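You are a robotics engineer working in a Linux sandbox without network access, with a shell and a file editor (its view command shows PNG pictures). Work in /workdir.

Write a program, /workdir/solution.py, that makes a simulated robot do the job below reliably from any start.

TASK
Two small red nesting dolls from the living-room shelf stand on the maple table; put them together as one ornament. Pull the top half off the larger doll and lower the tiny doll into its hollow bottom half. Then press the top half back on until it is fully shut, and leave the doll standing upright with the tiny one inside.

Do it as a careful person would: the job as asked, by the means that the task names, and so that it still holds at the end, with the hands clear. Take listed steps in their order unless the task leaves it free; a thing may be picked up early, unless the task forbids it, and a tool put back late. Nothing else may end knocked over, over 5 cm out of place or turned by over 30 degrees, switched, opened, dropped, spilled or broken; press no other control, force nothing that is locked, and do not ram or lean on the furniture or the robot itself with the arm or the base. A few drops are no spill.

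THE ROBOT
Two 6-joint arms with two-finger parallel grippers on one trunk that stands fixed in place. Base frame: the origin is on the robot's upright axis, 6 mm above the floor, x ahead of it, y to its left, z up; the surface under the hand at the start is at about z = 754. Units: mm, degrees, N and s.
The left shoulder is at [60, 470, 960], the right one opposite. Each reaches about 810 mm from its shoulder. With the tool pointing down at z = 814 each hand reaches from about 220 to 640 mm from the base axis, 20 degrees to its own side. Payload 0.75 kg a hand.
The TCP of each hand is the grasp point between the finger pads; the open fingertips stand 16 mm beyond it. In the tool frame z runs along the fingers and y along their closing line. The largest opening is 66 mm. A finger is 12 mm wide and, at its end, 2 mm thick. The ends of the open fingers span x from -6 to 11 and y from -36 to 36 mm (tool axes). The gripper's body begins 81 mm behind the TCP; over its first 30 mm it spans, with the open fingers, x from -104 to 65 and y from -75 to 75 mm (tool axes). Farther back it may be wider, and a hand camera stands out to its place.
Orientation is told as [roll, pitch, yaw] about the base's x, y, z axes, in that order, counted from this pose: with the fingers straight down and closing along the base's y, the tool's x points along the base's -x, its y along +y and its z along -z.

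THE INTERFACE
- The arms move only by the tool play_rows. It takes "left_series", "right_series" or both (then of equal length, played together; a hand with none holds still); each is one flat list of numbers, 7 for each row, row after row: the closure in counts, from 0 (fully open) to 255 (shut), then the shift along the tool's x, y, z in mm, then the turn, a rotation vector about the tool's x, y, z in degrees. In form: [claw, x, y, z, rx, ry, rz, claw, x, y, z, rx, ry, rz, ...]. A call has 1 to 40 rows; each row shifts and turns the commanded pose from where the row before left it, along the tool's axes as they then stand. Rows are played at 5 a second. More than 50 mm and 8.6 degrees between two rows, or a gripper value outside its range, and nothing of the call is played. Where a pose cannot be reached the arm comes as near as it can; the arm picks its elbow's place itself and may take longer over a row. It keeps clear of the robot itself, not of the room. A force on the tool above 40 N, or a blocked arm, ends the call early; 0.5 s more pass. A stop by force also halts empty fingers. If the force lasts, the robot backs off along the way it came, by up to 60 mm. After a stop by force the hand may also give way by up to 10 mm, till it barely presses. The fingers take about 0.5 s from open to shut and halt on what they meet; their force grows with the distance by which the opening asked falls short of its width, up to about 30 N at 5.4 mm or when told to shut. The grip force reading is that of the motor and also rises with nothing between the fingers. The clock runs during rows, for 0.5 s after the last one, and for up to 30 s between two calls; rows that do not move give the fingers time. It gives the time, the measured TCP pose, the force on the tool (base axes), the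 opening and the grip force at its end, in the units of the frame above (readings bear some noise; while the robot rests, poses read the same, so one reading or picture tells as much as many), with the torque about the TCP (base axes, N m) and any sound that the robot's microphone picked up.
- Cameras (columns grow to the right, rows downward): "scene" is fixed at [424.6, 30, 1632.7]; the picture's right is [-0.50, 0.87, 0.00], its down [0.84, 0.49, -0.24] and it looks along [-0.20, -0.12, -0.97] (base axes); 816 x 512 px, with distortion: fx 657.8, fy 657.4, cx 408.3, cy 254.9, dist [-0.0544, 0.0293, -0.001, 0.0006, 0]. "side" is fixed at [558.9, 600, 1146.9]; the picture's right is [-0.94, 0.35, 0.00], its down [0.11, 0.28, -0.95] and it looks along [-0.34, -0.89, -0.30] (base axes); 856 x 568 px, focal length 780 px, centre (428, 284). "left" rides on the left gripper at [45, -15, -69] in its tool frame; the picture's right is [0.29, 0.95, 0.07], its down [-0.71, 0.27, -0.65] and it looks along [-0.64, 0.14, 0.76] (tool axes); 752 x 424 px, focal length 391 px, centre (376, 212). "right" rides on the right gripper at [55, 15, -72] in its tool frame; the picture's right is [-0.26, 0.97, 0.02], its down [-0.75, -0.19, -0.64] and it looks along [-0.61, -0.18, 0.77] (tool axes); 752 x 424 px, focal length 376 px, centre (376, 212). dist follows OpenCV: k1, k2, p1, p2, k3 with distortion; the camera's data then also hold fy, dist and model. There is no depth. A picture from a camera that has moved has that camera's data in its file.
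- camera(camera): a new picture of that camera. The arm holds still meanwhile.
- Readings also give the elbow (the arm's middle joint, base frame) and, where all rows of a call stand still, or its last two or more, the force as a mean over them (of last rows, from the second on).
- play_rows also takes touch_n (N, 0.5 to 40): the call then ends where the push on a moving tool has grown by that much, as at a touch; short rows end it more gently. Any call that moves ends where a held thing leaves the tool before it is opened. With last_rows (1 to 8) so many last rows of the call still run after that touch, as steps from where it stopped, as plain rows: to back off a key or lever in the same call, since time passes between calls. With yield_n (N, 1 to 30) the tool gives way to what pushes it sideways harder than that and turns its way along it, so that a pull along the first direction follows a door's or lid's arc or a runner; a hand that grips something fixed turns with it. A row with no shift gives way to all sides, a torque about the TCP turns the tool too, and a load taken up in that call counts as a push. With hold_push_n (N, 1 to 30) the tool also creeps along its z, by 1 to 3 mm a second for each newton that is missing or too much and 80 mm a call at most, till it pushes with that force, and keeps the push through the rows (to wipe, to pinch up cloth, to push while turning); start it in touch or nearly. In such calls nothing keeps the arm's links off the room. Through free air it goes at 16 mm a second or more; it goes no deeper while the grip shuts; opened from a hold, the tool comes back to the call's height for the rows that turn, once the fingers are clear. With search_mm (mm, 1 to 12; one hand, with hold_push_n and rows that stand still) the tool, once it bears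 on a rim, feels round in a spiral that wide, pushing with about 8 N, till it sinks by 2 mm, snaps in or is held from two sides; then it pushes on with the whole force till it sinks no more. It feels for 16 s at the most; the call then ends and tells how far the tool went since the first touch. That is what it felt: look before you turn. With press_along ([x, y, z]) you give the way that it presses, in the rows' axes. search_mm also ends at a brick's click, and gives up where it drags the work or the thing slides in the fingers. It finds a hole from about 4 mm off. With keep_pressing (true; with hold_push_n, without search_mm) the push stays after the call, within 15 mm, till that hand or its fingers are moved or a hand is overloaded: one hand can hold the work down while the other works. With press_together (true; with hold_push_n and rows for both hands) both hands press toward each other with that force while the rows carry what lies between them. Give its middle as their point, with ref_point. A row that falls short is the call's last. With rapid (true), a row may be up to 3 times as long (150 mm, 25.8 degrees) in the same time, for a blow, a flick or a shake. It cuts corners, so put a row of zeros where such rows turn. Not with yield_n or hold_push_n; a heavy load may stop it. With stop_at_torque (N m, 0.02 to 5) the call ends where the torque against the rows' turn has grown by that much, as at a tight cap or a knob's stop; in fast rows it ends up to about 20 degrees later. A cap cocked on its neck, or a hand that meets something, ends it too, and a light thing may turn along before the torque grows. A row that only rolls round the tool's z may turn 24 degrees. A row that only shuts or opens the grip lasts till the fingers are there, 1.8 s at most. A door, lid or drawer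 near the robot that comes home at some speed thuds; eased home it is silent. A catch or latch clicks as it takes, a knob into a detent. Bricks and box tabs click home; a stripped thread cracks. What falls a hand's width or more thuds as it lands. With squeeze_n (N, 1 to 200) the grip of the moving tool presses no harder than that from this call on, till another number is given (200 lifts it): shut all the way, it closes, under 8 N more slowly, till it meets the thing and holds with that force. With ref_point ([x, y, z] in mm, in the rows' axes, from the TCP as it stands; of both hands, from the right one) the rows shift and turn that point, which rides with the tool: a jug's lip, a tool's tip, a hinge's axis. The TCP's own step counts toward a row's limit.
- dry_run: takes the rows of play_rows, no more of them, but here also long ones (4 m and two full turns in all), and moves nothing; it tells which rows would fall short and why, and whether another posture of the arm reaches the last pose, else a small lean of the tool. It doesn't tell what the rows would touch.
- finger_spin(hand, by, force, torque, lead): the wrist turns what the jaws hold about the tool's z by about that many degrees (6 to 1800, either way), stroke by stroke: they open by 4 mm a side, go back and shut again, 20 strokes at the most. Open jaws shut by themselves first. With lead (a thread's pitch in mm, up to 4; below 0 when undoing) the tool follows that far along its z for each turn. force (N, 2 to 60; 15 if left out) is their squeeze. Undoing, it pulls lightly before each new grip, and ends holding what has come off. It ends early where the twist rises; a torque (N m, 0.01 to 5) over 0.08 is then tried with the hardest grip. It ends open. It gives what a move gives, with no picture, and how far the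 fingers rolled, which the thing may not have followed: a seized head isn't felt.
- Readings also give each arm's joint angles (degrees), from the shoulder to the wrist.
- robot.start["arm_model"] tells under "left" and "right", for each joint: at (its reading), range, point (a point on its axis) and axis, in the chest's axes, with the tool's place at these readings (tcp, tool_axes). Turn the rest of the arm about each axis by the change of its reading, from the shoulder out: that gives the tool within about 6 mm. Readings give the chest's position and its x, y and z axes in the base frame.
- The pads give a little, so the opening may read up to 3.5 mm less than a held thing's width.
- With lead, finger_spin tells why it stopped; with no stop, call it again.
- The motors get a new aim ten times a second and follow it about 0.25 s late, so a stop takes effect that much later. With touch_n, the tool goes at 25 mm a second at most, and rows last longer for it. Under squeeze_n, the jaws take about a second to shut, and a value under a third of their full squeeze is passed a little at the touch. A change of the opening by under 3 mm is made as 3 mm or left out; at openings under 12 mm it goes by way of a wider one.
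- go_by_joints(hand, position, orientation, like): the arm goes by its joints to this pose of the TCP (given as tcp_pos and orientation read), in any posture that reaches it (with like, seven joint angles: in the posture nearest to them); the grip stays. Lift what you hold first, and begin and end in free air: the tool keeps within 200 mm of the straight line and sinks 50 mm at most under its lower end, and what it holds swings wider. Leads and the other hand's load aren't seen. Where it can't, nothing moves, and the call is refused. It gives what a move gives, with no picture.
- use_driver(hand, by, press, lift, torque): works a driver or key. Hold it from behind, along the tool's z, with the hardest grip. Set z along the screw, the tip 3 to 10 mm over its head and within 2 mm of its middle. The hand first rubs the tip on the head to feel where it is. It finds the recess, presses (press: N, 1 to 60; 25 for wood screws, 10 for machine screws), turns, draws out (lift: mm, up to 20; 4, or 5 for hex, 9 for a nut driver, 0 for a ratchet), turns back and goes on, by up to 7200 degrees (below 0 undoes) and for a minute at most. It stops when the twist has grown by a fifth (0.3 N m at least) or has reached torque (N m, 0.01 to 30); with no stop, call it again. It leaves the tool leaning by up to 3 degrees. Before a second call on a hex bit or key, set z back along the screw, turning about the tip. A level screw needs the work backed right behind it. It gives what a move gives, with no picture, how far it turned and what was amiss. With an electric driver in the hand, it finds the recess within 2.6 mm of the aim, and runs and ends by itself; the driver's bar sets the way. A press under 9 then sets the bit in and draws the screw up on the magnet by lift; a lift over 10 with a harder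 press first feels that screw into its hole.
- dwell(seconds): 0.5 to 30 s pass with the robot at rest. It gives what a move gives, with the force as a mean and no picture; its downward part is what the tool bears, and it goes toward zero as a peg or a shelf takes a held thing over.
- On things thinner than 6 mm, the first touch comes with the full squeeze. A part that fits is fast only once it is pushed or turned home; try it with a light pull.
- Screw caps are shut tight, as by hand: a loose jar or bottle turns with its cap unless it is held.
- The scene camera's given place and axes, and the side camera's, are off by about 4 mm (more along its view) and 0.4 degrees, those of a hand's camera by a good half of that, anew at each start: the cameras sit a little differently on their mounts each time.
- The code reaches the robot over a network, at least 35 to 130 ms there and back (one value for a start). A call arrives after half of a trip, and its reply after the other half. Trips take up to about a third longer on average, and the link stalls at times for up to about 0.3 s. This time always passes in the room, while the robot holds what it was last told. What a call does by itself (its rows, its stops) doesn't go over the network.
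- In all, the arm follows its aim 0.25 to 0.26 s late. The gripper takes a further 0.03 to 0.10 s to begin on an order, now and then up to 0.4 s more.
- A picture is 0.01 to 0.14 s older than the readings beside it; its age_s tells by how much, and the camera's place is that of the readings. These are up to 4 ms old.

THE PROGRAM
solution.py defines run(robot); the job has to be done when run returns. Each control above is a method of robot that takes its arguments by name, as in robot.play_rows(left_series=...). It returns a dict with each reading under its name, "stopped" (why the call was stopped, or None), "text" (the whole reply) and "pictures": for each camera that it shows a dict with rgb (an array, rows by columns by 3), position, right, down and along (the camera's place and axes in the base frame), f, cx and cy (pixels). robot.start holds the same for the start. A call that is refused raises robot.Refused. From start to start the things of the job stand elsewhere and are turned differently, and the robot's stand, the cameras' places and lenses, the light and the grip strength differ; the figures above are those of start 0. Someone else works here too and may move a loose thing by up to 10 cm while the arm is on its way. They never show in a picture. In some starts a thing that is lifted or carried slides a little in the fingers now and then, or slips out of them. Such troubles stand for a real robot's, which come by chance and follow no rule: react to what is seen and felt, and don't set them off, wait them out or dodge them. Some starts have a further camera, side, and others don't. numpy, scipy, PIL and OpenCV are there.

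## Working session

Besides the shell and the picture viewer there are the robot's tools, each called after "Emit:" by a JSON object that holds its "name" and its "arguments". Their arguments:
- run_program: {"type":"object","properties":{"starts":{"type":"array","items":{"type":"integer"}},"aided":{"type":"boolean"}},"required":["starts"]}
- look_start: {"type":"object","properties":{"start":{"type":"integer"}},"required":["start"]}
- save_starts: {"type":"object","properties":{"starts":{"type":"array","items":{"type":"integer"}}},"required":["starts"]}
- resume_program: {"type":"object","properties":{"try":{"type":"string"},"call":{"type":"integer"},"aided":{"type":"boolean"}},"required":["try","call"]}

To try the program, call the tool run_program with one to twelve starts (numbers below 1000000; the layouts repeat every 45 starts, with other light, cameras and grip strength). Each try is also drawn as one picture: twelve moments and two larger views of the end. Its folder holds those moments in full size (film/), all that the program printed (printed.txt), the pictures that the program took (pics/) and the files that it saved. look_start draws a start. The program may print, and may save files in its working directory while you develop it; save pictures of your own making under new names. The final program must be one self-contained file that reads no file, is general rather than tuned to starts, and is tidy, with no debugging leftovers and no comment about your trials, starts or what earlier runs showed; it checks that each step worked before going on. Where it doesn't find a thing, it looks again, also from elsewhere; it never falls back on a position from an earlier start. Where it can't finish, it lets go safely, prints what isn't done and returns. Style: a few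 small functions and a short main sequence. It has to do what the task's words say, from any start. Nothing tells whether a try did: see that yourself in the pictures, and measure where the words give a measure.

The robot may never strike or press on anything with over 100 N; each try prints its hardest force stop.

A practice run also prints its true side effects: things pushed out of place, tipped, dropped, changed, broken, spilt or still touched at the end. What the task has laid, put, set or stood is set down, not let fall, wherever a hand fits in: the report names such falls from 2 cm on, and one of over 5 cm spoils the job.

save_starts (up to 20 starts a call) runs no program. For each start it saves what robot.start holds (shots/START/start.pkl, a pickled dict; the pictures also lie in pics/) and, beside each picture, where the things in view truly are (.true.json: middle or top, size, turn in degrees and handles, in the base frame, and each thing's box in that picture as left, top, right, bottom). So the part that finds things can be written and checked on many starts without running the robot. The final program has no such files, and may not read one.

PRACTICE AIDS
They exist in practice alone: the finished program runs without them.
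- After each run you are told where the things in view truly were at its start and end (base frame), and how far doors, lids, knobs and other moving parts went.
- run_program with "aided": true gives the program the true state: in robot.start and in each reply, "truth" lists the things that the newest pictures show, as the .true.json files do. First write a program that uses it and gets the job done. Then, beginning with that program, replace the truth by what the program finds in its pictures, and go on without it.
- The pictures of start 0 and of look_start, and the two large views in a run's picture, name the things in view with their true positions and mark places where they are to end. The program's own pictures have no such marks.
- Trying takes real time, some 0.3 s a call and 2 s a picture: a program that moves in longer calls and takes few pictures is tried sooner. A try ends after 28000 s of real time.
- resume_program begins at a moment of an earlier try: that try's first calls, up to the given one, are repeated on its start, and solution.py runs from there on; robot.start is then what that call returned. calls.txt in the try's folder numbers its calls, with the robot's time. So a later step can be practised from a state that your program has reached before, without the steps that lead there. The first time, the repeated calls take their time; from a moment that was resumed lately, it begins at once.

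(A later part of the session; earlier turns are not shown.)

```bash
cd /workdir && cat src/1_head.py src/5_job.py
```

```text
"""Nests the tiny doll in the larger one.

One hand, the holder, keeps the larger doll's bottom half (the cup) still. The other, the worker,
pulls the top off, stands it aside, lowers the tiny doll into the cup and presses the top back on.
Where only one arm reaches the dolls, the worker does all of this alone. The arms' readings are too
coarse for the job, so each step is guided and checked by fitting the dolls' shape to pictures.
Units: mm, degrees and N.
"""
from collections import namedtuple
from contextlib import suppress
from itertools import product

import cv2
import numpy as np
from numpy.linalg import norm
from scipy.interpolate import PchipInterpolator
from scipy.ndimage import binary_fill_holes, map_coordinates
from scipy.optimize import linear_sum_assignment
from scipy.spatial.transform import Rotation

UP = np.array([0.0, 0.0, 1.0])
FLAT = np.array([1.0, 1.0, 0.0])
LEVEL = np.eye(3)


class Trouble(Exception):
    """A step did not work."""


def unit(v):
    return v / norm(v, axis=-1, keepdims=True)


def cheapest(options):
    return min(options, key=lambda option: option[0])


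def turn(axes, degrees):
    return Rotation.from_euler(axes, degrees, degrees=True).as_matrix()


def azimuth(R):
    """Where the z axis points to, seen from above."""
    return np.degrees(np.arctan2(R[1, 2], R[0, 2]))


def rotvec(R):
    return Rotation.from_matrix(R).as_rotvec(degrees=True)


def matrix(vector):
    return Rotation.from_rotvec(vector, degrees=True).as_matrix()


# ---------------------------------------------------------------- finding

USUAL_SIZE, USUAL_TABLE = 55.0, 760.0  # first guesses only; both are then measured
GOOD_FIT, FAIR_FIT = 0.6, 0.39  # scores that tell what a thing is, and where a known one is
# Poses high at an arm's own side (x, y and heading for the right one), its camera on the table.
LOOKOUTS = [(300, -280, 45), (420, -380, 90), (330, -520, -30)]


def stand_by(arm, lookout=LOOKOUTS[0]):
    """Lifts a hand clear of the table and takes it aside."""
    x, y, heading = lookout
    arm.go(np.r_[arm.pos[:2], max(arm.pos[2], USUAL_TABLE + 130)], arm.axes)
    arm.go(np.array([x, y * arm.side, USUAL_TABLE + 230]), attitude(heading * arm.side, 90), 40)


def face(arm, place, heading):
    """Brings the open hand near a place, so that its camera shows it."""
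    if strain(arm, place, heading, WORKER_PITCH) > 100:
        raise Trouble(f"the {arm.name} hand cannot reach {place.round()}")
    R = attitude(heading, 66)
    arm.open()
    arm.go(place + arm.bias + turn("z", heading) @ (-80, 0, 80) - R @ TIP, R)


class Finder:
    """Keeps track of the dolls' size and of where their parts are."""

    def __init__(self, robot):
        self.link = Link(robot, self.listen)
        self.holder, self.worker = self.arms = [Arm(self.link, "left"), Arm(self.link, "right")]
        self.size, self.sized = USUAL_SIZE, False  # the larger doll's height
        self.parts = {DOLL, TINY}  # what there is apart from each other
        self.places, self.misses = {}, []  # where parts were last seen, and sought in vain
        self.joined = True  # whether the top is fast on the cup

    def listen(self, sounds):
        """The halves part with a pop and go home with a snap, though either may go unheard."""
        if "pop" in sounds or "snap" in sounds:
            self.joined = sounds.rfind("snap") > sounds.rfind("pop")

    def scene(self):
        view = View(self.link.picture("scene"))
        for arm in self.arms:
            arm.obstacles = np.unique(np.r_[arm.obstacles, view.books(USUAL_TABLE + 40)], axis=0)
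        return view

    def views(self):
        """Pictures of the table: from the scene camera, then also from the free hands elsewhere."""
        yield self.scene()
        for lookout, arm in product(LOOKOUTS, self.arms):
            if not arm.part:
                stand_by(arm, lookout)
                arm.open()
                yield self.scene()
                yield arm.look()

    def missed(self, part, place):
        return sum(what is part and norm(place - where) < 20 for what, where in self.misses)

    def unlikeness(self, part, place, diameter, within):
        """How badly a red spot suits a part, by its size and by where the part was before."""
        odd_size = ((diameter / (0.45 * part.scale * self.size) - 1) / 0.15) ** 2
        before = self.places.get(part, place)
        moved = norm(place - before) / (3 if self.missed(part, before) else 1)
        remote = moved > within or min(norm(place - arm.shoulder) for arm in self.arms) > 800
        on_book = crowding(disc(place, 0), self.worker.obstacles) / 4
        return min(odd_size, 3) + np.sqrt(moved / 20) + 2 * self.missed(part, place) + on_book + 9 * remote

    def survey(self, view, within=130):
        """Notes the places of the loose parts that a picture shows, and returns these parts."""
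        parts = list(self.parts - {CUP} - {arm.part for arm in self.arms})
        spots = [(head - 30 * UP, diameter) for head, diameter in view.heads(USUAL_TABLE + 30)
                 if CUP not in self.parts or norm((head - self.places[CUP]) * FLAT) > 20]
        costs = np.full((len(parts), len(spots) + 2), 9.0)
        for (i, part), (rank, spot) in product(enumerate(parts), enumerate(spots)):
            costs[i, rank] = self.unlikeness(part, *spot, within) + rank / 2
        found = {part: spots[k][0] for part, k in zip(parts, linear_sum_assignment(costs)[1]) if k < len(spots)}
        print("   survey", *[np.r_[p[:2], d].round().astype(int) for p, d in spots], *["%s %s" % (k.name[:3], v[:2].astype(int)) for k, v in found.items()])  # DEBUG
        self.places.update(found)
        return set(found)

    def find(self, *parts):
        """Looks, from more and more places, until each of these parts has been seen."""
        missing = set(parts)
        for count, view in enumerate(self.views()):
            missing -= self.survey(view, min(130 + 90 * count, 400))
            if not missing:
                return
        self.misses.clear()
        if self.holder.part:  # it may be hiding the part
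            self.holder.let_go()
        raise Trouble(f"the {missing.pop().name} is nowhere to be seen")

    def see(self, arm, part, guess, doubt):
        """Finds a part with a hand's camera, searching more widely if need be."""
        view = arm.look()
        fit = view.fit(part, self.size, guess.p, guess.R, doubt)
        if fit.score < 0.5:
            fit = best([fit, view.fit(part, self.size, guess.p, guess.R, 2 * doubt)])
        if fit.score < FAIR_FIT or norm((fit.p - guess.p) * FLAT) > doubt + 15:
            raise Trouble(f"the {arm.name} camera does not show the {part.name} where it should be")
        return fit

    def look_at(self, arm, part, place, heading):
        """Sees from close by how a part stands or lies at a place."""
        guess, rise = place + arm.bias, 18 if arm.bias.any() else 40 * part.scale
        face(arm, place, heading)
        if part is self.worker.part:
            return self.see(arm, part, Fit(0, guess, arm.tilt), 40)
        view = arm.look()
        fits = [view.fit(part, self.size, guess, arm.tilt, 45, rise)]
        if fits[0].score < 0.75:
            for bearing in range(0, 360, 30):
                R = arm.tilt @ turn("ZY", [bearing, part.lying])
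                length = (part.high - part.low - 0.2) * R[:, 2] * FLAT
                p = guess + part.scale * self.size * (0.3 * UP - length)
                fits.append(view.fit(part, self.size, p, R, 40, rise))
        fit = best([fits[0]._replace(score=fits[0].score + 0.05)] + fits[1:])
        if fit.score < GOOD_FIT:
            self.misses.append((part, place))
            raise Trouble(f"the {part.name} is not where it was")
        if stands(fit.R) and norm((fit.p - guess) * FLAT) > 40:
            self.places[part], arm.bias = np.r_[fit.p[:2], USUAL_TABLE], arm.bias * UP
            raise Trouble(f"the {part.name} has been moved")
        return fit


# ---------------------------------------------------------------- taking and setting down

# A point of the tool is put so high on a part's axis; R is the tool's axes in the part's.
Grip = namedtuple("Grip", "point height R")
# The stages of closing in: the hand's offset (tool axes) and lean, its tolerance, the fit's doubt.
APPROACH = [((12, 0, -45), 13, 4, 20), ((-2, 0, -4), 0, 2, 10)] + 3 * [((0, 0, 0), 0, 0.9, 5)]
SQUEEZE = {DOLL: 200, TOP: 200, CUP: 200, TINY: 18}


def grip_pose(fit, grip, offset=(0, 0, 0), lean=0):
    R = fit.R @ grip.R @ turn("y", lean)
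    return raised(fit, grip.height).p + R @ np.subtract(offset, grip.point), R


class Handler(Finder):
    """Takes parts, carries them and stands them on the table."""

    above_seam = 2.5  # where the worker grips the larger doll

    def close_in(self, arm, part, fit, grip, stages):
        """Brings the open fingers round a part, looking anew at each stage, and shuts them lightly."""
        cramped = arm is self.worker and norm(self.holder.pos - fit.p) < 45  # by the holder's fingers
        arm.open(BELLY * part.scale * self.size + (7 if cramped else 17))
        for offset, lean, within, doubt in stages:
            arm.reach(*grip_pose(fit, grip, offset, lean), within)
            fit = self.see(arm, part, fit, doubt)
            if norm(grip_pose(fit, grip)[0] - arm.pos) < 1.3:
                break
        arm.shut(8)
        return fit

    def measure(self, arm, fit, R):
        """Gauges the larger doll's belly between the fingers' pads, since a picture has no scale."""
        for _ in range(3):
            fit = self.close_in(arm, DOLL, fit, Grip((4, 0, 10), 0.33 * self.size, R), APPROACH[2 * self.sized:3])
            change = (arm.width + PAD_GIVE) / BELLY - self.size
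            print("   caliper", arm.name, arm.width, "H %.1f" % (self.size + change))  # DEBUG
            if abs(change) > 10:
                break
            self.size, self.sized = self.size + change, True
            arm.open(BELLY * self.size + 17)
            fit = self.see(arm, DOLL, fit, 15)
            if abs(change) < 1.4:
                return fit
        self.size, self.sized = USUAL_SIZE, False
        raise Trouble("the fingers have missed the larger doll")

    def grasp(self, arm, part, fit, grip, stages):
        """Grips a part firmly, once a light grip shows that the fingers sit near its widest place."""
        for tolerance in (2.1, 2.6, 3.5):
            fit, stages = self.close_in(arm, part, fit, grip, stages), APPROACH[2:]
            print('   light', part.name, '%.1f' % (arm.width + PAD_GIVE - BELLY * part.scale * self.size))  # DEBUG
            if -tolerance < arm.width + PAD_GIVE - BELLY * part.scale * self.size < 3:
                arm.shut(SQUEEZE[part])
                arm.part, arm.load = part, fit
                return
            if arm is self.worker:
                grip = grip._replace(height=grip.height - 1.5)
        raise Trouble(f"the {arm.name} hand has no good hold of the {part.name}")

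    def grip_for(self, arm, part, heading):
        """The grip on a standing part: the holder's below the seam, the worker's above it."""
        if arm is self.holder:
            return Grip(TIP + (0.6, 0, -1.5), 0.3 * self.size - 10.3, attitude(heading, HOLDER_PITCH))
        heights = {DOLL: SEAM * self.size + self.above_seam, TOP: 3.5, TINY: 0.47 * TINY.scale * self.size}
        return Grip(TIP + (1, 0, -1), heights[part], attitude(heading, WORKER_PITCH))

    def take(self, arm, part, place, heading):
        """Has an arm grip a part, and learns from it how the room appears to that arm."""
        fit, stages = self.look_at(arm, part, place, heading), APPROACH
        self.require_standing(arm, part, fit)
        arm.failures.append((place, heading))
        if not self.sized:
            fit, stages = self.measure(arm, fit, attitude(heading, WORKER_PITCH)), APPROACH[2:]
        self.grasp(arm, part, fit, self.grip_for(arm, part, heading), stages)
        arm.bias, arm.tilt = arm.load.p - place, arm.load.R
        arm.failures.pop()

    def check_load(self, view):
        """Sees how the worker's load now sits in the fingers."""
        arm = self.worker
        fit = view.fit(arm.part, self.size, arm.load.p, arm.load.R, 8)
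        if fit.score < 0.48:
            leans = [matrix(lean) @ arm.load.R for lean in around(np.zeros(3), 45, [9])]
            fit = best(view.fit(arm.part, self.size, arm.load.p, R, 8) for R in leans)
            if fit.score < GOOD_FIT:
                raise Trouble(f"the {arm.part.name} has slid in the {arm.name} hand")
        arm.load = fit
        print("      . held", arm.held.p, np.degrees(np.cross(UP, attitude(0, WORKER_PITCH) @ arm.held.R[:, 2]))[:2], arm.width)  # DEBUG
        return fit

    def upright(self, place, heading):
        """The worker's pose that holds its load upright at a place, leaning by 8 degrees at most."""
        arm = self.worker
        R = arm.tilt @ attitude(heading, WORKER_PITCH)
        lean = np.degrees(np.cross(R @ arm.held.R[:, 2], arm.tilt[:, 2]))
        R = matrix(lean * 8 / max(norm(lean), 8)) @ R
        return place - R @ arm.held.p, R

    def carry(self, place, heading, lift):
        """Brings the worker's load over a place as this arm reads it, at least so far above it."""
        arm = self.worker
        z = max(place[2] + lift, arm.load.p[2])
        arm.reach(arm.pos + (z - arm.load.p[2]) * UP, arm.axes, 4)
        arm.go(*self.upright(np.r_[place[:2], z], heading), 20)

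    def lower(self, p, R):
        """Lowers the worker toward a pose until the table bears its load."""
        arm = self.worker
        arm.reach(p + 10 * UP, R, 3)
        for depth in range(-2, 17, 3):
            arm.go(p - depth * UP, R, 3, free=False)
            if arm.pos[2] > p[2] - depth + 2.5:
                return arm.bear(0)
        raise Trouble(f"there is no table under the {arm.part.name}")

    def set_down(self, place, heading):
        """Carries the worker's load to a place and stands it there."""
        arm = self.worker
        self.carry(place + arm.bias, heading, 58 if arm.part is DOLL else 48)
        with suppress(Trouble):
            self.check_load(arm.look())
        self.lower(*self.upright(place + arm.bias, heading))
        self.places[arm.part], arm.bias = place, arm.load.p - place

    def others(self, *parts):
        """Discs for all parts but these."""
        return np.vstack([NOTHING] + [disc(self.places[part], 17 * part.scale) for part in self.parts - set(parts)])

    def require_standing(self, arm, part, fit):
        """Where a part lies, begins to stand it up and has the step start over."""
        if stands(fit.R):
            return
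        fit = fit._replace(p=fit.p - arm.bias)
        if self.holder.part and norm(self.holder.pos - fit.p) < 300:
            self.holder.let_go()
        free = [arm for arm in self.arms if not arm.part]
        for arm in free:
            stand_by(arm)
        self.stand_up(free, part, fit)
< truncated lines 322-456 >
..._TABLE]
            return self.require_standing(arm, CUP, self.cup)
        raise Trouble("the bottom half is nowhere to be seen")

    def watch(self):
        """A picture of the cup and its fit in it: from the holder if it is there, else from the worker."""
        arm, cup, doubt = (self.holder, self.holder.load, 8) if self.holder.part else (self.worker, self.cup, 20)
        view = arm.look()
        fit = view.refine(CUP, self.size, cup.p, cup.R)
        if fit.score < GOOD_FIT:
            fit = view.fit(CUP, self.size, cup.p, cup.R, doubt)
        return view, best([cup._replace(score=FAIR_FIT), fit])

    def check_nested(self):
        """Sees whether the tiny doll's head shows above the open cup."""
        view, cup = self.watch()
        self.nested, self.places[TINY] = view.shows_head(raised(cup, SEAM * self.size + 7).p), self.places[CUP]
        self.note_halves(apart=True)

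    def sightings(self, doubt):
        """For each hand's camera that shows them: its view, the worker's load and the cup."""
        part, near = self.worker.part, self.worker.look()
        load = self.check_load(near)
        near.hide(outline(near.eye, part, self.size, load.p, load.R)[0])
        cup = near.fit(CUP, self.size, self.cup.p, self.cup.R, doubt)
        sightings = [(near, load, cup)]
        if self.holder.part:
            far, far_cup = self.watch()
            if far_cup.score > GOOD_FIT:
                self.holder.load = far_cup
            across, gap = far_cup.R @ self.cup.R.T, load.p - (cup if cup.score > FAIR_FIT else self.cup).p
            far_load = far.fit(part, self.size, far_cup.p + across @ gap, across @ load.R, doubt - 5)
            sightings.append((far, far_load, far_cup))
        for _, a, b in (sightings * 2)[:2]: DBG.append(" ".join(map(str, (b.R.T @ (a.p - raised(b, SEAM * self.size).p), rotvec(b.R.T @ a.R)[:2].round().astype(int), "%.2f %.2f" % (a.score, b.score)))))  # DEBUG
        sightings = [(view, *fits) for view, *fits in sightings if all(fit.score > FAIR_FIT for fit in fits)]
        if not sightings:
            raise Trouble(f"neither hand sees the {part.name} at the bottom half")
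        return sightings

    def offset(self, doubt=10):
        """How far the base of the worker's load is from the middle of the cup's seam.

        Each camera counts mostly across its line of sight; the last estimate fills in the rest."""
        seam, sightings = SEAM * self.size, self.sightings(doubt)
        weights = LEVEL * (2.2 / doubt) ** 2
        total = weights @ self.cup.R.T @ (self.worker.load.p - raised(self.cup, seam).p)
        for view, load, cup in sightings:
            sight = cup.R.T @ unit(load.p - view.eye)
            weight = LEVEL - 0.98 * np.outer(sight, sight)
            weights += weight
            total += weight @ cup.R.T @ (load.p - raised(cup, seam).p)
        offset = np.linalg.solve(weights, total)
        print("    H", DBG[-1], "W", DBG[-2], "=", offset, _truth(_TR[0]))  # DEBUG
        self.cup = raised(self.cup._replace(p=self.worker.load.p - self.cup.R @ offset), -seam)
        return offset

    def over_cup(self, height):
        return self.upright(raised(self.cup, SEAM * self.size + height).p, self.plan.heading)

    def bring(self, height):
        """Carries the worker's load to the cup and then over it, so far above the seam."""
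        arm = self.worker
        before, arm.tilt = turn("z", self.plan.holder_heading) @ (48, 0, 0), self.cup.R
        self.carry(self.cup.p + before, self.plan.heading, SEAM * self.size + 20)
        arm.reach(arm.pos + max(height - self.offset(25)[2], 0) * UP, arm.axes, 3)
        self.places[arm.part], arm.bias = self.plan.place, self.cup.p - self.plan.place
        arm.reach(*self.over_cup(height), 2)

    def hover(self, height, within):
        """Centres the worker's load over the cup, its base so far above the seam."""
        for attempt in range(10):
            if norm((self.offset() - height * UP) * [1, 1, 0.5]) < within + attempt / 12:
                return
            self.worker.reach(*self.over_cup(height), 0.7 * within)
        raise Trouble(f"the {self.worker.part.name} could not be centred over the bottom half")

    def pull(self):
        """Draws the halves apart, harder and harder, until they are seen to part or the grip slides."""
        arm = self.worker
        seat, R, width = arm.pos, arm.axes, arm.width
        for force in range(0, 30, 4):
            self.holder.bear(force / 2)
            arm.go(seat + 12 * UP, R, 4, push=-force, free=False)
            if force:
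                self.holder.bear(0)
            if arm.width < width - 5:
                arm.let_go(7)
                raise Trouble("the fingers have slid off the top")
            if self.offset()[2] > 4:
                self.joined = False
                return
            if self.joined and arm.width < width - 1.8:
                break
        arm.bear(0)
        raise Trouble("the top did not come off")

    def pry(self):
        """With one hand: eases the fingertips down onto the cup's rim, where they hold the cup back
        as the top is pulled. It lifts only a little at a time, since the cup may cling and then fall."""
        arm = self.worker
        for _ in range(3):
            print("   pried depth %.1f" % arm.tip_depth)  # DEBUG
            if not (1.2 < arm.tip_depth < 3.6 and arm.tip_height < 3.8):
                self.regrip(2.5)
        seam, gap = arm.load.p, 0
        for force in np.linspace(11, 22, 18):
            p, R = self.upright(seam, self.plan.heading)
            if self.joined:
                arm.go(p, R, 3, push=force, free=False)
            arm.go(p + (gap + 1.5) * UP, R, free=False)
            gap = max(self.offset()[2], 0)
            print("   pried", int(force), self.joined, "%.1f g%d" % (arm.tip_height, gap))  # DEBUG
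            if gap > 4:
                self.joined = False
                return
            if self.joined and arm.tip_height < -0.7:
                break
        arm.go(p, R, 3, free=False)
        raise Trouble("the top did not come off")

    def regrip(self, height):
        arm = self.worker
        grip = self.grip_for(arm, TOP, self.plan.heading)._replace(height=height)
        self.grasp(arm, TOP, arm.load._replace(R=arm.tilt), grip, APPROACH[2:])
        self.check_load(arm.look())

    def sink(self):
        """Lowers the tiny doll as far into the cup as the fingers allow. Tells whether it went in."""
        arm = self.worker
        room = arm.tip_height - LIP * self.size - 3
        arm.reach(*self.over_cup(0), 1.5)
        p, R = self.over_cup(-room)
        arm.go(p, R, 3, free=False)
        print("   sink room %.1f short %.1f" % (room, arm.pos[2] - p[2]))  # DEBUG
        self.holder.look()  # DEBUG
        return arm.pos[2] - p[2] < room - 3

    def press(self, least):
        """Presses the top down, harder and harder, until it snaps or is askew, or from the least
        force on until it looks shut or proves to sit on the lip. Tells how far off it ended."""
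        arm, miss = self.worker, np.zeros(3)
        for force in range(0, 26, 5):
            arm.bear(force)
            if not self.joined:
                miss = self.offset()
            askew = norm(miss[:2]) > (2 if miss[2] > 1.8 else 3.5)
            if self.joined or askew or force >= least and not 0.7 < miss[2] < LIP * self.size - 0.5:
                break
        arm.bear(0)
        if not self.joined and not askew and arm.tip_height < 1.5:
            self.regrip(3.5)
        return miss

    def top_on_cup(self):
        gap = self.worker.load.p - raised(self.cup, SEAM * self.size).p
        return norm(gap * [1.4, 1.4, 1]) < 5

    def holds_fast(self):
        """Lifts the top a little. Tells whether the cup comes with it."""
        seat, R, rest = self.worker.pos, self.worker.axes, self.cup.p
        for lift in (5, 10):
            self.worker.reach(seat + lift * UP, R, 1.5)
            if self.offset()[2] > 2.5:
                return False
        print("   lifted %.1f" % (self.cup.p - rest)[2], _truth(_TR[0]))  # DEBUG
        self.lower(seat, R)
        return (self.cup.p - rest)[2] > 5

    def open_doll(self):
        """Step 1: pulls the top off and stands it aside."""
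        self.hold_halves()
        if self.plan.alone:
            self.pry()
        else:
            self.pull()
        self.note_halves(apart=True)
        self.top_heading = self.put_aside()
        self.worker.let_go()

    def nest_tiny(self):
        """Step 2: lowers the tiny doll into the cup and sees that it is there."""
        self.fetch(TINY, self.plan.heading)
        self.bring(18)
        for _ in range(4):
            self.hover(8, 1.5)
            if self.sink():
                self.worker.let_go(7)  # any wider, its fingers would meet the holder's
                self.worker.open()
                self.check_nested()
                break
            self.worker.reach(*self.over_cup(12), 2)
        if not self.nested:
            raise Trouble("the tiny doll is not in the bottom half")

    def close_doll(self):
        """Step 3: presses the top on until it has snapped home or is seen to hold fast."""
        if TOP in self.parts:
            self.fetch(TOP, self.top_heading)
            self.bring(24)
            self.hover(21, 2.5)
            self.hover(9, 2.5)
        else:
            self.hold_halves()
        if self.holder.part:  # the holder only watches, or its fingers would take the worker's push
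            self.holder.open(BELLY * self.size + 15)
        descent = -4.5 * UP
        for least_force in range(15, 26):
            if self.joined or self.top_on_cup() and self.holds_fast():
                self.joined = True
                return self.note_halves(apart=False)
            self.hover(LIP * self.size + 2.5, 0.8)
            self.worker.nudge(descent, free=False)
            miss = np.clip(self.press(least_force), -2, 2)
            descent[:2] = np.clip(descent[:2] - 0.4 * miss[:2], -1.5, 1.5)
        raise Trouble("the top does not go on")

    def take_over(self):
        """The holder lets go of the shut doll; with the top, the worker now has all of it."""
        if self.holder.part:
            self.holder.open(BELLY * self.size + 15)
        if self.worker.part is TOP:
            self.worker.part, self.worker.load = DOLL, raised(self.worker.load, -SEAM * self.size)
            self.worker.bear(0)
        if self.holder.part:
            self.holder.let_go()

    def carry_home(self):
        stand_by(self.holder)
        self.set_down(self.home, self.heading_for(DOLL, self.home, self.home_heading)[1])

    def leave_standing(self):
        """Step 4: leaves the shut doll where it stood, sees that it is upright and clears the hands."""
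        arm = self.worker
        self.take_over()
        if not arm.part:
            self.find(DOLL)
        place = self.places[DOLL]
        if norm(place - self.home) > 25:
            if not arm.part:
                self.take(arm, DOLL, place, self.heading_for(DOLL, place)[1])
            self.carry_home()
        arm.let_go()
        heading = self.heading_for(DOLL, self.places[DOLL], arm.heading)[1]
        self.require_standing(arm, DOLL, self.look_at(arm, DOLL, self.places[DOLL], heading))
        for arm in self.arms:
            stand_by(arm)
        if not self.joined:
            raise Trouble("the top has come loose again")

    def dismiss_holder(self):
        self.holder.let_go()
        stand_by(self.holder)

    def free_worker(self):
        """Sets down the worker's load, if it has not been lost, and clears the free hands."""
        arm = self.worker
        if not self.holder.part:
            self.dismiss_holder()
        if arm.part is TINY or arm.part is TOP and not self.top_on_cup():
            self.note_halves(apart=True)
            self.put_aside()
        elif arm.part is DOLL and (arm.load.p - arm.bias)[2] > USUAL_TABLE + 8:
            self.carry_home()
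        arm.look()  # DEBUG
        arm.let_go()
        stand_by(arm)

    def take_stock(self, afresh):
        """Sees what is on or in the cup. The holder keeps it only where that helps."""
        part = CUP if CUP in self.parts else DOLL
        place = self.places[part]
        if self.holder.part and self.watch()[1].score <= FAIR_FIT:
            self.dismiss_holder()
        seen = self.holder.part or self.face_cup(place, self.heading_for(part, place)[1])
        view, cup = self.watch()
        here = {what for what in self.parts if norm((self.places[what] - place) * FLAT) < 25}
        top = view.fit(TOP, self.size, raised(cup, SEAM * self.size + 1).p, cup.R, 5, rise=6)
        covered = top.score > 0.5 and bool(here & {TOP, DOLL})
        self.note_halves(apart=not covered)
        if not covered and not seen:
            self.seek_cup()
        if not covered and (self.nested or TINY in here):
            self.check_nested()
        if not self.holder.part:
            stand_by(self.worker)
        elif afresh or covered:
            self.dismiss_holder()
        else:
            self.holder.shut(SQUEEZE[CUP])

    def recover(self, afresh):
        """After trouble: frees the worker and finds out how far the job has got."""
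        for arm in self.arms:
            arm.practice[:] = 0
            if arm.part and arm.width < 8:
                self.places[arm.part] = np.r_[(arm.load.p - arm.bias)[:2], USUAL_TABLE]
                arm.part = None
        if self.joined:
            self.note_halves(apart=False)
            if self.holder.part and not self.nested:  # a failed pull may have spoilt the worker's hold
                self.worker.let_go(7)
            self.take_over()
        try:
            self.free_worker()
        except Trouble:
            if self.holder.part:  # it may be in the worker's way
                self.holder.let_go()
            raise
        if not self.joined:
            self.take_stock(afresh)


def run(robot):
    job = Job(robot)
    for attempt in range(15):
        try:
            if attempt:
                job.recover(afresh=attempt % 3 == 0)
            if DOLL in job.parts and not job.nested:
                job.open_doll()
            if not job.nested:
                job.nest_tiny()
            if not job.joined:
                job.close_doll()
            job.leave_standing()
            print("Done: the doll stands shut, with the tiny one inside.")
            return
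        except Exception as trouble:
            print(f"Trouble: {trouble}")
            if not isinstance(trouble, Trouble): print("BUG", _tb.format_exc())  # DEBUG
    for _ in range(3):
        with suppress(Exception):
            job.recover(afresh=True)
            break
    print("Not done:", "the tiny doll is not inside the larger one." if not job.nested else
          "the top is not shut." if not job.joined else "the doll was not seen standing in its place.")
```

```bash
cd /workdir && sed -n 262,405p src/5_job.py
```

```text
        if self.holder.part and norm(self.holder.pos - fit.p) < 300:
            self.holder.let_go()
        free = [arm for arm in self.arms if not arm.part]
        for arm in free:
            stand_by(arm)
        self.stand_up(free, part, fit)
        raise Trouble(f"the {part.name} had fallen over")

    def stand_up(self, arms, part, fit):
        """Grips a lying part from its head's side and stands it up. Where no arm gets round to that
        side, turns it on the table so that one does."""
        height, bearing = 7 if part is TOP else 0.38 * part.scale * self.size, azimuth(fit.R)
        place, things = np.r_[raised(fit, height).p[:2], USUAL_TABLE], self.others(part)
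        _, arm, swing, pitch = plan_lying(arms, place, bearing, things)
        print("   lying %.1f" % _, arm.name, swing, pitch, "azimuth", bearing)  # DEBUG
        self.worker, self.holder, view = arm, self.arms[arm is self.arms[0]], self.scene()
        grip = Grip((4, 0, 9), height, turn("y", -part.lying) @ attitude(swing, pitch))
        fit = Fit(0, fit.p + arm.bias, arm.tilt @ turn("ZY", [bearing, part.lying]))
        p, R = grip_pose(fit, grip, (25, 0, -110))
        arm.failures.append((place, bearing + swing))
        arm.go(p + 70 * UP, R)
        self.grasp(arm, part, fit, grip, [((25, 0, -110), 0, 40, 40), ((12, 0, -45), 0, 10, 20)] + APPROACH[1:])
        arm.failures.pop()
        rest, lay = arm.pos, arm.axes
        arm.reach(rest + 35 * UP, lay, 4)
        spots = [(view.clutter(spot) + norm(spot - place) / 100, spot) for spot in around(place, 45, [70])]
        if swing == 0 and pitch > 110:
            _, spot = cheapest((cost + easiest_heading(arm, spot, things)[0], spot) for cost, spot in spots)
            self.set_down(spot, easiest_heading(arm, spot, things)[1])
        else:
            options = []
            for (cost, spot), by in product(spots, range(-150, 151, 20)):
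                pose = rest + spot - place, turn("z", by) @ lay
                later = plan_lying(arms, spot, bearing + by, things)[0]
                options.append((cost + strain_at(arm, *pose) + abs(by) / 100 + later, *pose))
            _, p, R = cheapest(options)
            arm.go(p + 35 * UP, R, 15)
            self.lower(p, R)
        arm.let_go()


# ---------------------------------------------------------------- the job

class Job(Handler):
    """The steps of the job. Each can be begun again after trouble."""

    def __init__(self, robot):
        super().__init__(robot)
        self.plan = self.home = self.home_heading = self.top_heading = None
        self.cup = None  # the bottom half as the worker sees it
        self.nested = False

    def note_halves(self, apart):
        if DOLL in self.parts:
            self.places[TOP] = self.places[CUP] = self.places.get(DOLL)
        else:
            self.places[DOLL] = self.places[CUP]
        self.parts = ({TOP, CUP} if apart else {DOLL}) | (set() if self.nested else {TINY})

    def heading_for(self, part, place, liked=None):
        other_hand = holder_hand(self.plan) if self.holder.part else NOTHING
        return easiest_heading(self.worker, place, self.others(part), other_hand, liked)

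    def adopt(self, plan):
        self.plan, self.worker, self.holder = plan, plan.worker, plan.holder

    def put_aside(self):
        """Stands the worker's load on a free spot that is out of both hands' ways."""
        part, plan, view = self.worker.part, self.plan, self.scene()
        self.survey(view)
        ways = [footprint(plan.place, plan.heading, HAND_AT_SEAM)]
        for other in self.parts - {part, CUP}:
            heading = self.heading_for(other, self.places[other], plan.heading)[1]
            ways += [footprint(self.places[other], heading, HAND_AT_TABLE), disc(self.places[other], 30)]
        options = []
        for spot in around(self.home, 30, (60, 90)):
            cost, heading = self.heading_for(part, spot, plan.heading)
            cost += crowding(disc(spot, 17), np.vstack(ways)) + view.clutter(spot) + norm(spot - self.home) / 100
            options.append((cost, heading, spot))
        _, heading, spot = cheapest(options)
        self.set_down(spot, heading)
        return heading

    def hold_halves(self):
        """Has the worker grip the top where it sits on the cup, and the holder the cup."""
        self.find(*self.parts)
        place, was_joined = self.places[DOLL], self.joined
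        self.adopt(make_plan(self.arms, place, None if self.nested else self.places[TINY], was_joined))
        plan, worker, holder = self.plan, self.worker, self.holder
        heading = plan.heading if plan.place is place else self.heading_for(DOLL, place)[1]
        self.take(worker, DOLL, place, heading)
        if self.home is None:
            self.home, self.home_heading = place, heading
        if was_joined and not self.joined:
            self.above_seam += 1.5
            raise Trouble("the fingers have gripped the seam")
        if plan.place is not place:
            self.set_down(plan.place, plan.heading)
        if not plan.alone:
            self.take(holder, DOLL, plan.place, plan.holder_heading)
            holder.part = CUP
            with suppress(Trouble):
                holder.load = self.see(holder, DOLL, holder.load, 5)
        worker.part, worker.load = TOP, raised(worker.load, SEAM * self.size)
        with suppress(Trouble):
            self.check_load(worker.look())
        self.cup = raised(worker.load, -SEAM * self.size)._replace(R=worker.tilt)

    def fetch(self, part, liked):
        """Has the worker take a part. If that is awkward, the holder leaves the cup meanwhile."""
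        self.find(part)
        place = self.places[part]
        plan = plan_in_turn(self.arms, self.places[CUP], place, self.others(CUP, part))
        if self.holder.part and self.heading_for(part, place)[0] > plan.cost + 2:
            self.holder.let_go()
        if not self.holder.part:
            for arm in self.arms:
                stand_by(arm)
            self.adopt(plan)
            self.face_cup(plan.place, plan.heading)
        self.take(self.worker, part, place, self.heading_for(part, place, liked)[1])
        if not self.holder.part and not plan.alone:
            self.carry(self.cup.p - turn("z", plan.heading) @ (70, 0, 0), plan.heading, 48)
            self.take(self.holder, CUP, plan.place, plan.holder_heading)

    def face_cup(self, place, heading):
        """Has the worker see where the cup stands. Tells whether it is clearly there."""
        face(self.worker, place, heading)
        guess = Fit(0.5, place + self.worker.bias, self.worker.tilt)
        self.cup = best([guess, self.worker.look().fit(CUP, self.size, guess.p, guess.R, 30, rise=25)])
        return self.cup.score > GOOD_FIT

    def seek_cup(self):
        """Looks for the cup at its place and round it, and stands it up if it lies."""
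        arm = self.worker
        for place in around(self.places[CUP], 90, [60]):
            try:
                self.cup = self.look_at(arm, CUP, place, self.heading_for(CUP, place)[1])
            except Trouble:
                continue
            self.places[CUP] = np.r_[(self.cup.p - arm.bias)[:2], USUAL_TABLE]
            return self.require_standing(arm, CUP, self.cup)
        raise Trouble("the bottom half is nowhere to be seen")
```

```bash
cd /workdir && cat src/3_arm.py src/4_plan.py
```

```text
# ---------------------------------------------------------------- moving

FLANGE = np.array([[0, 0, 1.0], [0, 1, 0], [-1, 0, 0]])
UPPER_ARM, FOREARM, HAND = np.array([59.55, 0, 300]), 300.0, 199.75
SHOULDER_END = 69.8  # the farthest that the upper arm leans out
PAD_GIVE = 0.8  # in a light grip the opening reads so much too small
TIP = np.array([9.0, 0, 16])  # the fingertips' lower corner (tool axes)

# Per joint: the lead that its aim needs against weight and friction, and its N m per degree.
SAG = np.array([0, -0.65, 0.06, -0.1, -0.25, 0])
FRICTION = np.array([0.18, 1.3, 0.38, 0.12, 0.19, 0.15])
STIFFNESS = np.array([3.8, 2.5, 5, 0.5, 4, 1])


def attitude(heading, pitch):
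    """Axes of a tool that points along a heading, so far below level, with its camera beneath."""
    return turn("ZY", [heading, pitch]) @ FLANGE


class Link:
    """The robot's controls, with its newest readings and the poses that the hands were told."""

    def __init__(self, robot, listener):
        self.robot, self.listener = robot, listener
        self.reading, self.aims = dict(robot.start), {}

    def call(self, control, **arguments):
        """Works a control. After a stop, a hand's aim is the pose that it has reached."""
        try:
            reply = getattr(self.robot, control)(**arguments)
        except self.robot.Refused as refusal:
            raise Trouble(f"the robot refused: {refusal}")
        self.reading.update(reply)
        self.listener(str(reply.get("heard")))
        if reply.get("stopped"):
            self.aims = {hand: aim for hand, aim in self.aims.items()
                         if f"{hand}_series" not in arguments and f"{hand} hand" not in reply["stopped"]}
            raise Trouble(reply["stopped"])
        return reply

    def picture(self, camera):
        return self.call("camera", camera=camera)["pictures"][camera]


class Arm:
    """One arm with its gripper and camera, steered joint by joint."""

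    def __init__(self, link, name):
        self.link, self.name, self.reading = link, name, link.reading
        self.side = 1 if name == "right" else -1
        self.mirror = np.array([self.side, 1, 1, self.side, 1, self.side])
        self.shoulder = np.array([60, -470.0 * self.side, 960])
        self.part = self.held = None  # what the hand holds, and its fit in the tool's axes
        self.failures = []  # places and headings at which a grip went wrong
        self.obstacles = np.zeros((0, 3))  # discs for the hand to keep clear of
        self.claw, self.sag, self.practice = 0, SAG.copy(), np.zeros(6)
        # How the room appears shifted and tilted to this arm, whose readings are not true.
        self.bias, self.tilt = np.zeros(3), LEVEL
        self.camera_shift = self.calibrate()

    @property
    def pos(self):
        return np.array(self.reading[self.name + "_tcp_pos"])

    @property
    def axes(self):
        return turn("xyz", self.reading[self.name + "_orientation"]) * [-1, 1, -1]

    @property
    def heading(self):
        return azimuth(self.axes)

    @property
    def aim(self):
        return self.link.aims.get(self.name) or (self.pos, self.axes)

    @property
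    def width(self):
        return self.reading[self.name + "_grip_width"]

    @property
    def joints(self):
        return self.ik(self.pos, self.axes, np.delete(self.reading[self.name + "_joint angles"], 2))

    @property
    def load(self):
        """Where the held part is by this arm's readings."""
        return Fit(self.held.score, self.pos + self.axes @ self.held.p, self.axes @ self.held.R)

    @load.setter
    def load(self, fit):
        self.held = Fit(fit.score, self.axes.T @ (fit.p - self.pos), self.axes.T @ fit.R)

    @property
    def tip_height(self):
        """How far the fingertips are above the held part's base."""
        return self.held.R[:, 2] @ (TIP - self.held.p)

    @property
    def tip_depth(self):
        """How far the fingertips reach beyond the held part's axis."""
        return np.cross(self.held.R[:, 2], TIP - self.held.p)[1]

    def fk(self, q):
        q = q * self.mirror
        upper = turn("ZY", q[:2])
        fore = upper @ turn("Y", q[2] - 90)
        hand = fore @ turn("XYX", q[3:])
        return self.shoulder + upper @ UPPER_ARM + FOREARM * fore[:, 0] + HAND * hand[:, 0], hand @ FLANGE

    def ik(self, p, R, like=None):
        """Joint angles for a pose, or the outstretched arm for one that is too far off."""
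        wrist, upper = p - HAND * R[:, 2] - self.shoulder, norm(UPPER_ARM)
        far = min(norm(wrist), upper + FOREARM - 0.1)
        swing, lean, crook = np.degrees(np.arctan2([wrist[1], norm(wrist[:2]), UPPER_ARM[0]],
                                                   [wrist[0], wrist[2], UPPER_ARM[2]]))
        lift = lean - crook - np.degrees(np.arccos((upper**2 + far**2 - FOREARM**2) / (2 * upper * far)))
        elbow = crook + np.degrees(np.arccos((far**2 - upper**2 - FOREARM**2) / (2 * upper * FOREARM)))
        fore = turn("ZY", [swing, lift + elbow - 90])
        hand = Rotation.from_matrix(fore.T @ R @ FLANGE.T).as_euler("XYX", degrees=True)
        q = np.r_[swing, lift, elbow, hand] * self.mirror
        flipped = np.r_[q[:3], q[3] % 360 - 180, -q[4], q[5] % 360 - 180]
        return flipped if like is not None and norm(flipped - like) < norm(q - like) else q

    def jacobian(self):
        """The TCP's mm per degree of each joint."""
        q = self.joints
        return np.array([self.fk(q + d)[0] - self.fk(q - d)[0] for d in 0.5 * np.eye(6)]).T

    def play(self, poses, **options):
        """Plays one row for each pose, as far as the arm gets."""
        for first in range(0, len(poses), 40):
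            (at, axes), rows = self.aim, []
            for p, R in poses[first:first + 40]:
                shift, spin = (axes.T @ (p - at)).round(1), rotvec(axes.T @ R).round(2)
                rows += [self.claw, *shift.tolist(), *spin.tolist()]
                at, axes = at + axes @ shift, axes @ matrix(spin)
            reply = self.link.call("play_rows", **{self.name + "_series": rows}, **options)
            if "out of reach" in reply["text"]:
                self.link.aims[self.name] = None
                return
            self.link.aims[self.name] = at, axes

    def path(self, first, last, count):
        """Poses along a line between two postures. The hand stays level, and pitches down on the
        way to spare the wrist a flip; where that doesn't help, it turns as its joints do."""
        swing = [self.fk(q) for q in np.linspace(first, last, count + 1)]
        line = np.linspace(swing[0][0], swing[-1][0], count + 1)
        ends = [Rotation.from_matrix(swing[k][1] @ FLANGE.T).as_euler("ZXY", degrees=True) for k in (0, -1)]
        bow = np.outer(np.sin(np.linspace(0, np.pi, count + 1)), (0, 0, 1))
        paths = [(35, list(zip(line, [R for _, R in swing])))]
        for dip in range(0, 50, 10):
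            poses = list(zip(line, turn("ZXY", np.linspace(*ends, count + 1) + dip * bow) @ FLANGE))
            jump = abs(np.diff([self.ik(*pose) for pose in poses], axis=0)).max()
            paths.append((max(jump, 10) + 0.3 * dip, poses))
        return cheapest(paths)[1]

    def step(self, change, pace=10, push=0, free=True):
        """Turns the joints by `change`, at `pace` mm a row, bearing down with `push` newtons.

        Moves through free air teach it how far each joint sags."""
        q = self.joints
        lead = self.sag + FRICTION * np.tanh(change / 0.05)
        first = q + lead - push * np.degrees(self.jacobian()[2]) / 1000 / STIFFNESS
        count = int(max(norm(self.fk(q + change)[0] - self.pos) / pace, norm(change) / 6)) + 1
        postures = np.array([self.ik(*pose) for pose in self.path(first, first + change, count)])
        if count > 4:  # on a long way the shoulder may turn back, and its friction with it
            way = np.tanh(np.gradient(postures[:, 1]) / 0.1)
            postures[:, 1] += self.sag[1] + FRICTION[1] * way - lead[1]
        postures[:, 1] = np.minimum(postures[:, 1], SHOULDER_END)
        poses = [self.fk(posture) for posture in postures]
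        self.play(spaced([self.aim] + poses[count == 1:]) + poses[-1:])
        moved, miss = abs(change) > 0.1, q + change - self.joints
        if free and abs(miss).max() < 8:
            self.sag += moved * miss / np.minimum(self.practice + 1, 6)
            self.sag, self.practice = np.clip(self.sag, SAG - 2, SAG + 2), self.practice + moved

    def nudge(self, shift, **options):
        """A small shift that leaves the sticky shoulder joint where it is."""
        weights = np.array([0.5, 0, 0.7, 1, 1, 0])
        J = self.jacobian() * weights
        self.step(weights * (J.T @ np.linalg.solve(J @ J.T + 0.3 * LEVEL, shift)), **options)

    def go(self, p, R, pace=30, **options):
        self.step(self.ik(p, R) - self.joints, pace, **options)

    def reach(self, p, R, within=0.9):
        """Goes to a pose nearby and corrects until the readings agree."""
        for _ in range(10):
            if norm(p - self.pos) > 5 or norm(rotvec(R.T @ self.axes)) > 2:
                self.go(p, R, 10)
            elif norm(p - self.pos) > within:
                self.nudge(p - self.pos)
        if norm(p - self.pos) > within + 8:
            raise Trouble(f"the {self.name} hand cannot get to {p.round()}")

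    def bear(self, push):
        """Stays where it is and bears down with so many newtons."""
        self.step(np.zeros(6), push=push, free=False)

    def open(self, width=66):
        self.claw = int(np.clip((66 - width) / 0.261, 0, 255))
        self.play([self.aim] * 2)

    def shut(self, force):
        self.claw = 255
        self.play([self.aim] * 2, squeeze_n=force)

    def let_go(self, by=14):
        """Opens the fingers a little and backs the hand away."""
        self.open(self.width + by)
        self.part = self.held = None
        for up, pace in ((10, 5), (25, 15)):
            self.go(self.pos - 25 * self.axes[:, 2] + up * UP, self.axes, pace)

    def calibrate(self):
        """The error in the camera's given place (tool axes), from how it sees the open fingers."""
        view, points, normals = View(self.reading["pictures"][self.name]), [], []
        for side, corner in product((-1, 1), (0, 1, 3)):
            a, b = (FINGER[corner:corner + 2] * [1, side, 1]) @ self.axes.T + self.pos
            points.append(a + np.linspace(0.15, 0.85, 10)[:, None] * (b - a))
            normals.append(side * unit(np.cross(b - a, points[-1] - view.eye)))
        points, normals = np.vstack(points), np.vstack(normals)
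        band, fits = np.zeros(len(points), bool), []
        for shift in np.outer((0, -4, 4, -8, 8), view.axes[2]):
            shift += view.slide(points + shift, normals, band, 35)
            for window in (16, 12, 8, 5, 3):
                miss, J, _ = view.edges(points + shift, normals, band, window)
                shift += robust_solve(J, miss, window, np.full(3, 0.05))
            fits.append(Fit((abs(miss) < 1.1).mean(), shift, LEVEL))
        return -self.axes.T @ best(fits).p

    def look(self):
        """A new picture from this hand, with its own fingers masked."""
        view = View(self.link.picture(self.name), self.axes @ self.camera_shift)
        finger = FINGER - [0, 33 - self.width / 2, 0]
        finger[[0, 4]] += [[1], [0.7]] * (finger[[0, 4]] - finger[[1, 3]])
        for side in (-1, 1):
            view.hide((finger * [1, side, 1]) @ self.axes.T + self.pos)
        return view


def spaced(poses):
    """The poses after the first, with more put in where one row would be too long."""
    filled = []
    for (p0, R0), (p1, R1) in zip(poses, poses[1:]):
        spin = rotvec(R0.T @ R1)
        count = int(max(norm(p1 - p0) / 45, norm(spin) / 8)) + 1
        filled += [(p0 + t * (p1 - p0), R0 @ matrix(t * spin)) for t in np.arange(1, count + 1) / count]
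    return filled


# ---------------------------------------------------------------- planning

WORKER_PITCH, HOLDER_PITCH = 44, 36
BODY_FRONT = 255  # the least x for the gripper's body near the table
HEADINGS = range(-120, 121, 5)
# Discs (distance behind the fingertips, radius) that cover a hand, and what of it is as low as
# the dolls when its tips are at the table or at the seam.
WHOLE_HAND = np.array([(0, 26), (30, 42), (75, 72), (115, 60)])
HAND_AT_TABLE = np.array([(0, 26), (30, 40), (50, 46), (100, 24)])
HAND_AT_SEAM = np.array([(0, 22), (25, 26), (60, 14), (100, 18)])
NOTHING = np.zeros((0, 3))
# Where the two arms' reaches overlap.
MEETING_PLACES = list(product((400, 450, 500), (-80, -40, 0, 40, 80)))

# The worker is alone where the holder cannot get to the place.
Plan = namedtuple("Plan", "cost worker holder place heading holder_heading alone")


def footprint(place, heading, shape):
    return np.c_[place[:2] - shape[:, :1] * turn("z", heading)[:2, 0], shape[:, 1]]


def disc(place, radius):
    return NOTHING if place is None else np.array([[*place[:2], radius]])


def around(place, step, radii):
    """A place, and places on circles round it."""
    return [place] + [place + r * turn("z", angle)[:, 0] for angle in range(0, 360, step) for r in radii]


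def crowding(a, b):
    """A cost that grows as two sets of discs come closer than 20 mm."""
    gap = (norm(a[:, None, :2] - b[:, :2], axis=2) - a[:, 2:] - b[:, 2]).min(initial=20)
    return (2 - gap / 10) ** 2


def strain_at(arm, p, R):
    """A cost that grows as a pose nears the arm's limits or the robot's body."""
    far, q = norm(p - HAND * R[:, 2] - arm.shoulder), abs(arm.ik(p, R))
    excess = np.maximum(0, [(far - 550) / 17, (far - 590) / 3, (280 - far) / 15, (25 - q[4]) / 10,
                            (q[4] - 85) / 5, (q[3] - 120) / 10, (q[5] - 150) / 5,
                            (BODY_FRONT - (p - 110 * R[:, 2])[0]) / 8])
    return excess @ excess


def distrust(arm, place, heading):
    """A cost for each time that such a grip has failed."""
    return 2 * sum(norm(place - where) < 25 and abs(heading - how) < 12 for where, how in arm.failures)


def strain(arm, place, heading, pitch):
    """The cost of a grip at a place; it grows near obstacles, and where such a grip has failed."""
    R = attitude(heading, pitch)
    return (strain_at(arm, place + 20 * UP - R @ TIP, R) + (heading / 100) ** 2 + distrust(arm, place, heading)
            + crowding(footprint(place, heading, HAND_AT_TABLE), arm.obstacles))


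def easiest_heading(worker, place, things, other_hand=NOTHING, liked=None):
    """Cost and heading of the worker's best grip at a place, among things and the other hand."""
    return min((strain(worker, place, heading, WORKER_PITCH)
                + crowding(footprint(place, heading, HAND_AT_TABLE), things)
                + crowding(footprint(place, heading, WHOLE_HAND), other_hand)
                + (0 if liked is None else abs(heading - liked) / 60), heading)
               for heading in HEADINGS)


def plan_at(place, worker, holder, things):
    """The best way for the hands to face each other at a place, their cameras' views crossing."""
    plans = []
    for heading in HEADINGS:
        cost = strain(worker, place, heading, WORKER_PITCH)
        cost += crowding(footprint(place, heading, HAND_AT_SEAM), things)
        plans.append(Plan(cost + 15, worker, holder, place, heading, heading + 180, True))
        facing = heading - 165 * worker.side
        if facing in HEADINGS:
            cost += strain(holder, place, facing, HOLDER_PITCH)
            cost += crowding(footprint(place, facing, WHOLE_HAND), things)
            plans.append(Plan(cost, worker, holder, place, heading, facing, False))
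    return cheapest(plans)


def holder_hand(plan):
    return NOTHING if plan.alone else footprint(plan.place, plan.holder_heading, WHOLE_HAND)


def plan_lying(arms, place, bearing, things):
    """The best grip on a lying part whose head points to that bearing: its cost, the arm, the
    tool's heading against that bearing, and its pitch. Only from the head's side can it stand it up."""
    options = []
    for arm, swing, pitch in product(arms, (0, 180, -20, 20, -160, 160), range(42, 130, 12)):
        R = attitude(bearing + swing, pitch)
        hand = np.c_[place[:2] - np.outer((0, 40), R[:2, 2]), (24, 30)]
        cost = strain_at(arm, place + 25 * UP, R) + crowding(hand, things) + 3 * (swing % 180 > 0)
        cost += 2 * distrust(arm, place, bearing + swing)
        options.append((cost + (abs(pitch - 126) / 8 if swing == 0 and pitch > 110 else 8), arm, swing, pitch))
    return cheapest(options)


def make_plan(arms, doll, tiny, movable):
    """Who does what, and where: at the doll's own place, unless that is cramped or out of reach."""
    plans, things = [], disc(tiny, 11)
    for place in [doll] + [np.r_[xy, doll[2]] for xy in MEETING_PLACES if movable]:
        for worker, holder in (arms, arms[::-1]):
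            fetch = easiest_heading(worker, doll, things)[0]
            cost = 0 if place is doll else 6 + fetch + (norm(place - doll) / 90) ** 2
            if all(cost < plan.cost for plan in plans):
                plan = plan_at(place, worker, holder, things)
                if tiny is not None:
                    cost += easiest_heading(worker, tiny, disc(place, 17), holder_hand(plan))[0]
                plans.append(plan._replace(cost=plan.cost + cost))
    return cheapest(plans)


def plan_in_turn(arms, cup, part, things):
    """Who does what where the worker takes a part before the holder comes to the cup."""
    plans = [plan_at(cup, worker, holder, things) for worker, holder in (arms, arms[::-1])]
    fetches = [easiest_heading(plan.worker, part, np.r_[things, disc(cup, 17)])[0] for plan in plans]
    return cheapest(plan._replace(cost=plan.cost + fetch) for plan, fetch in zip(plans, fetches))
```

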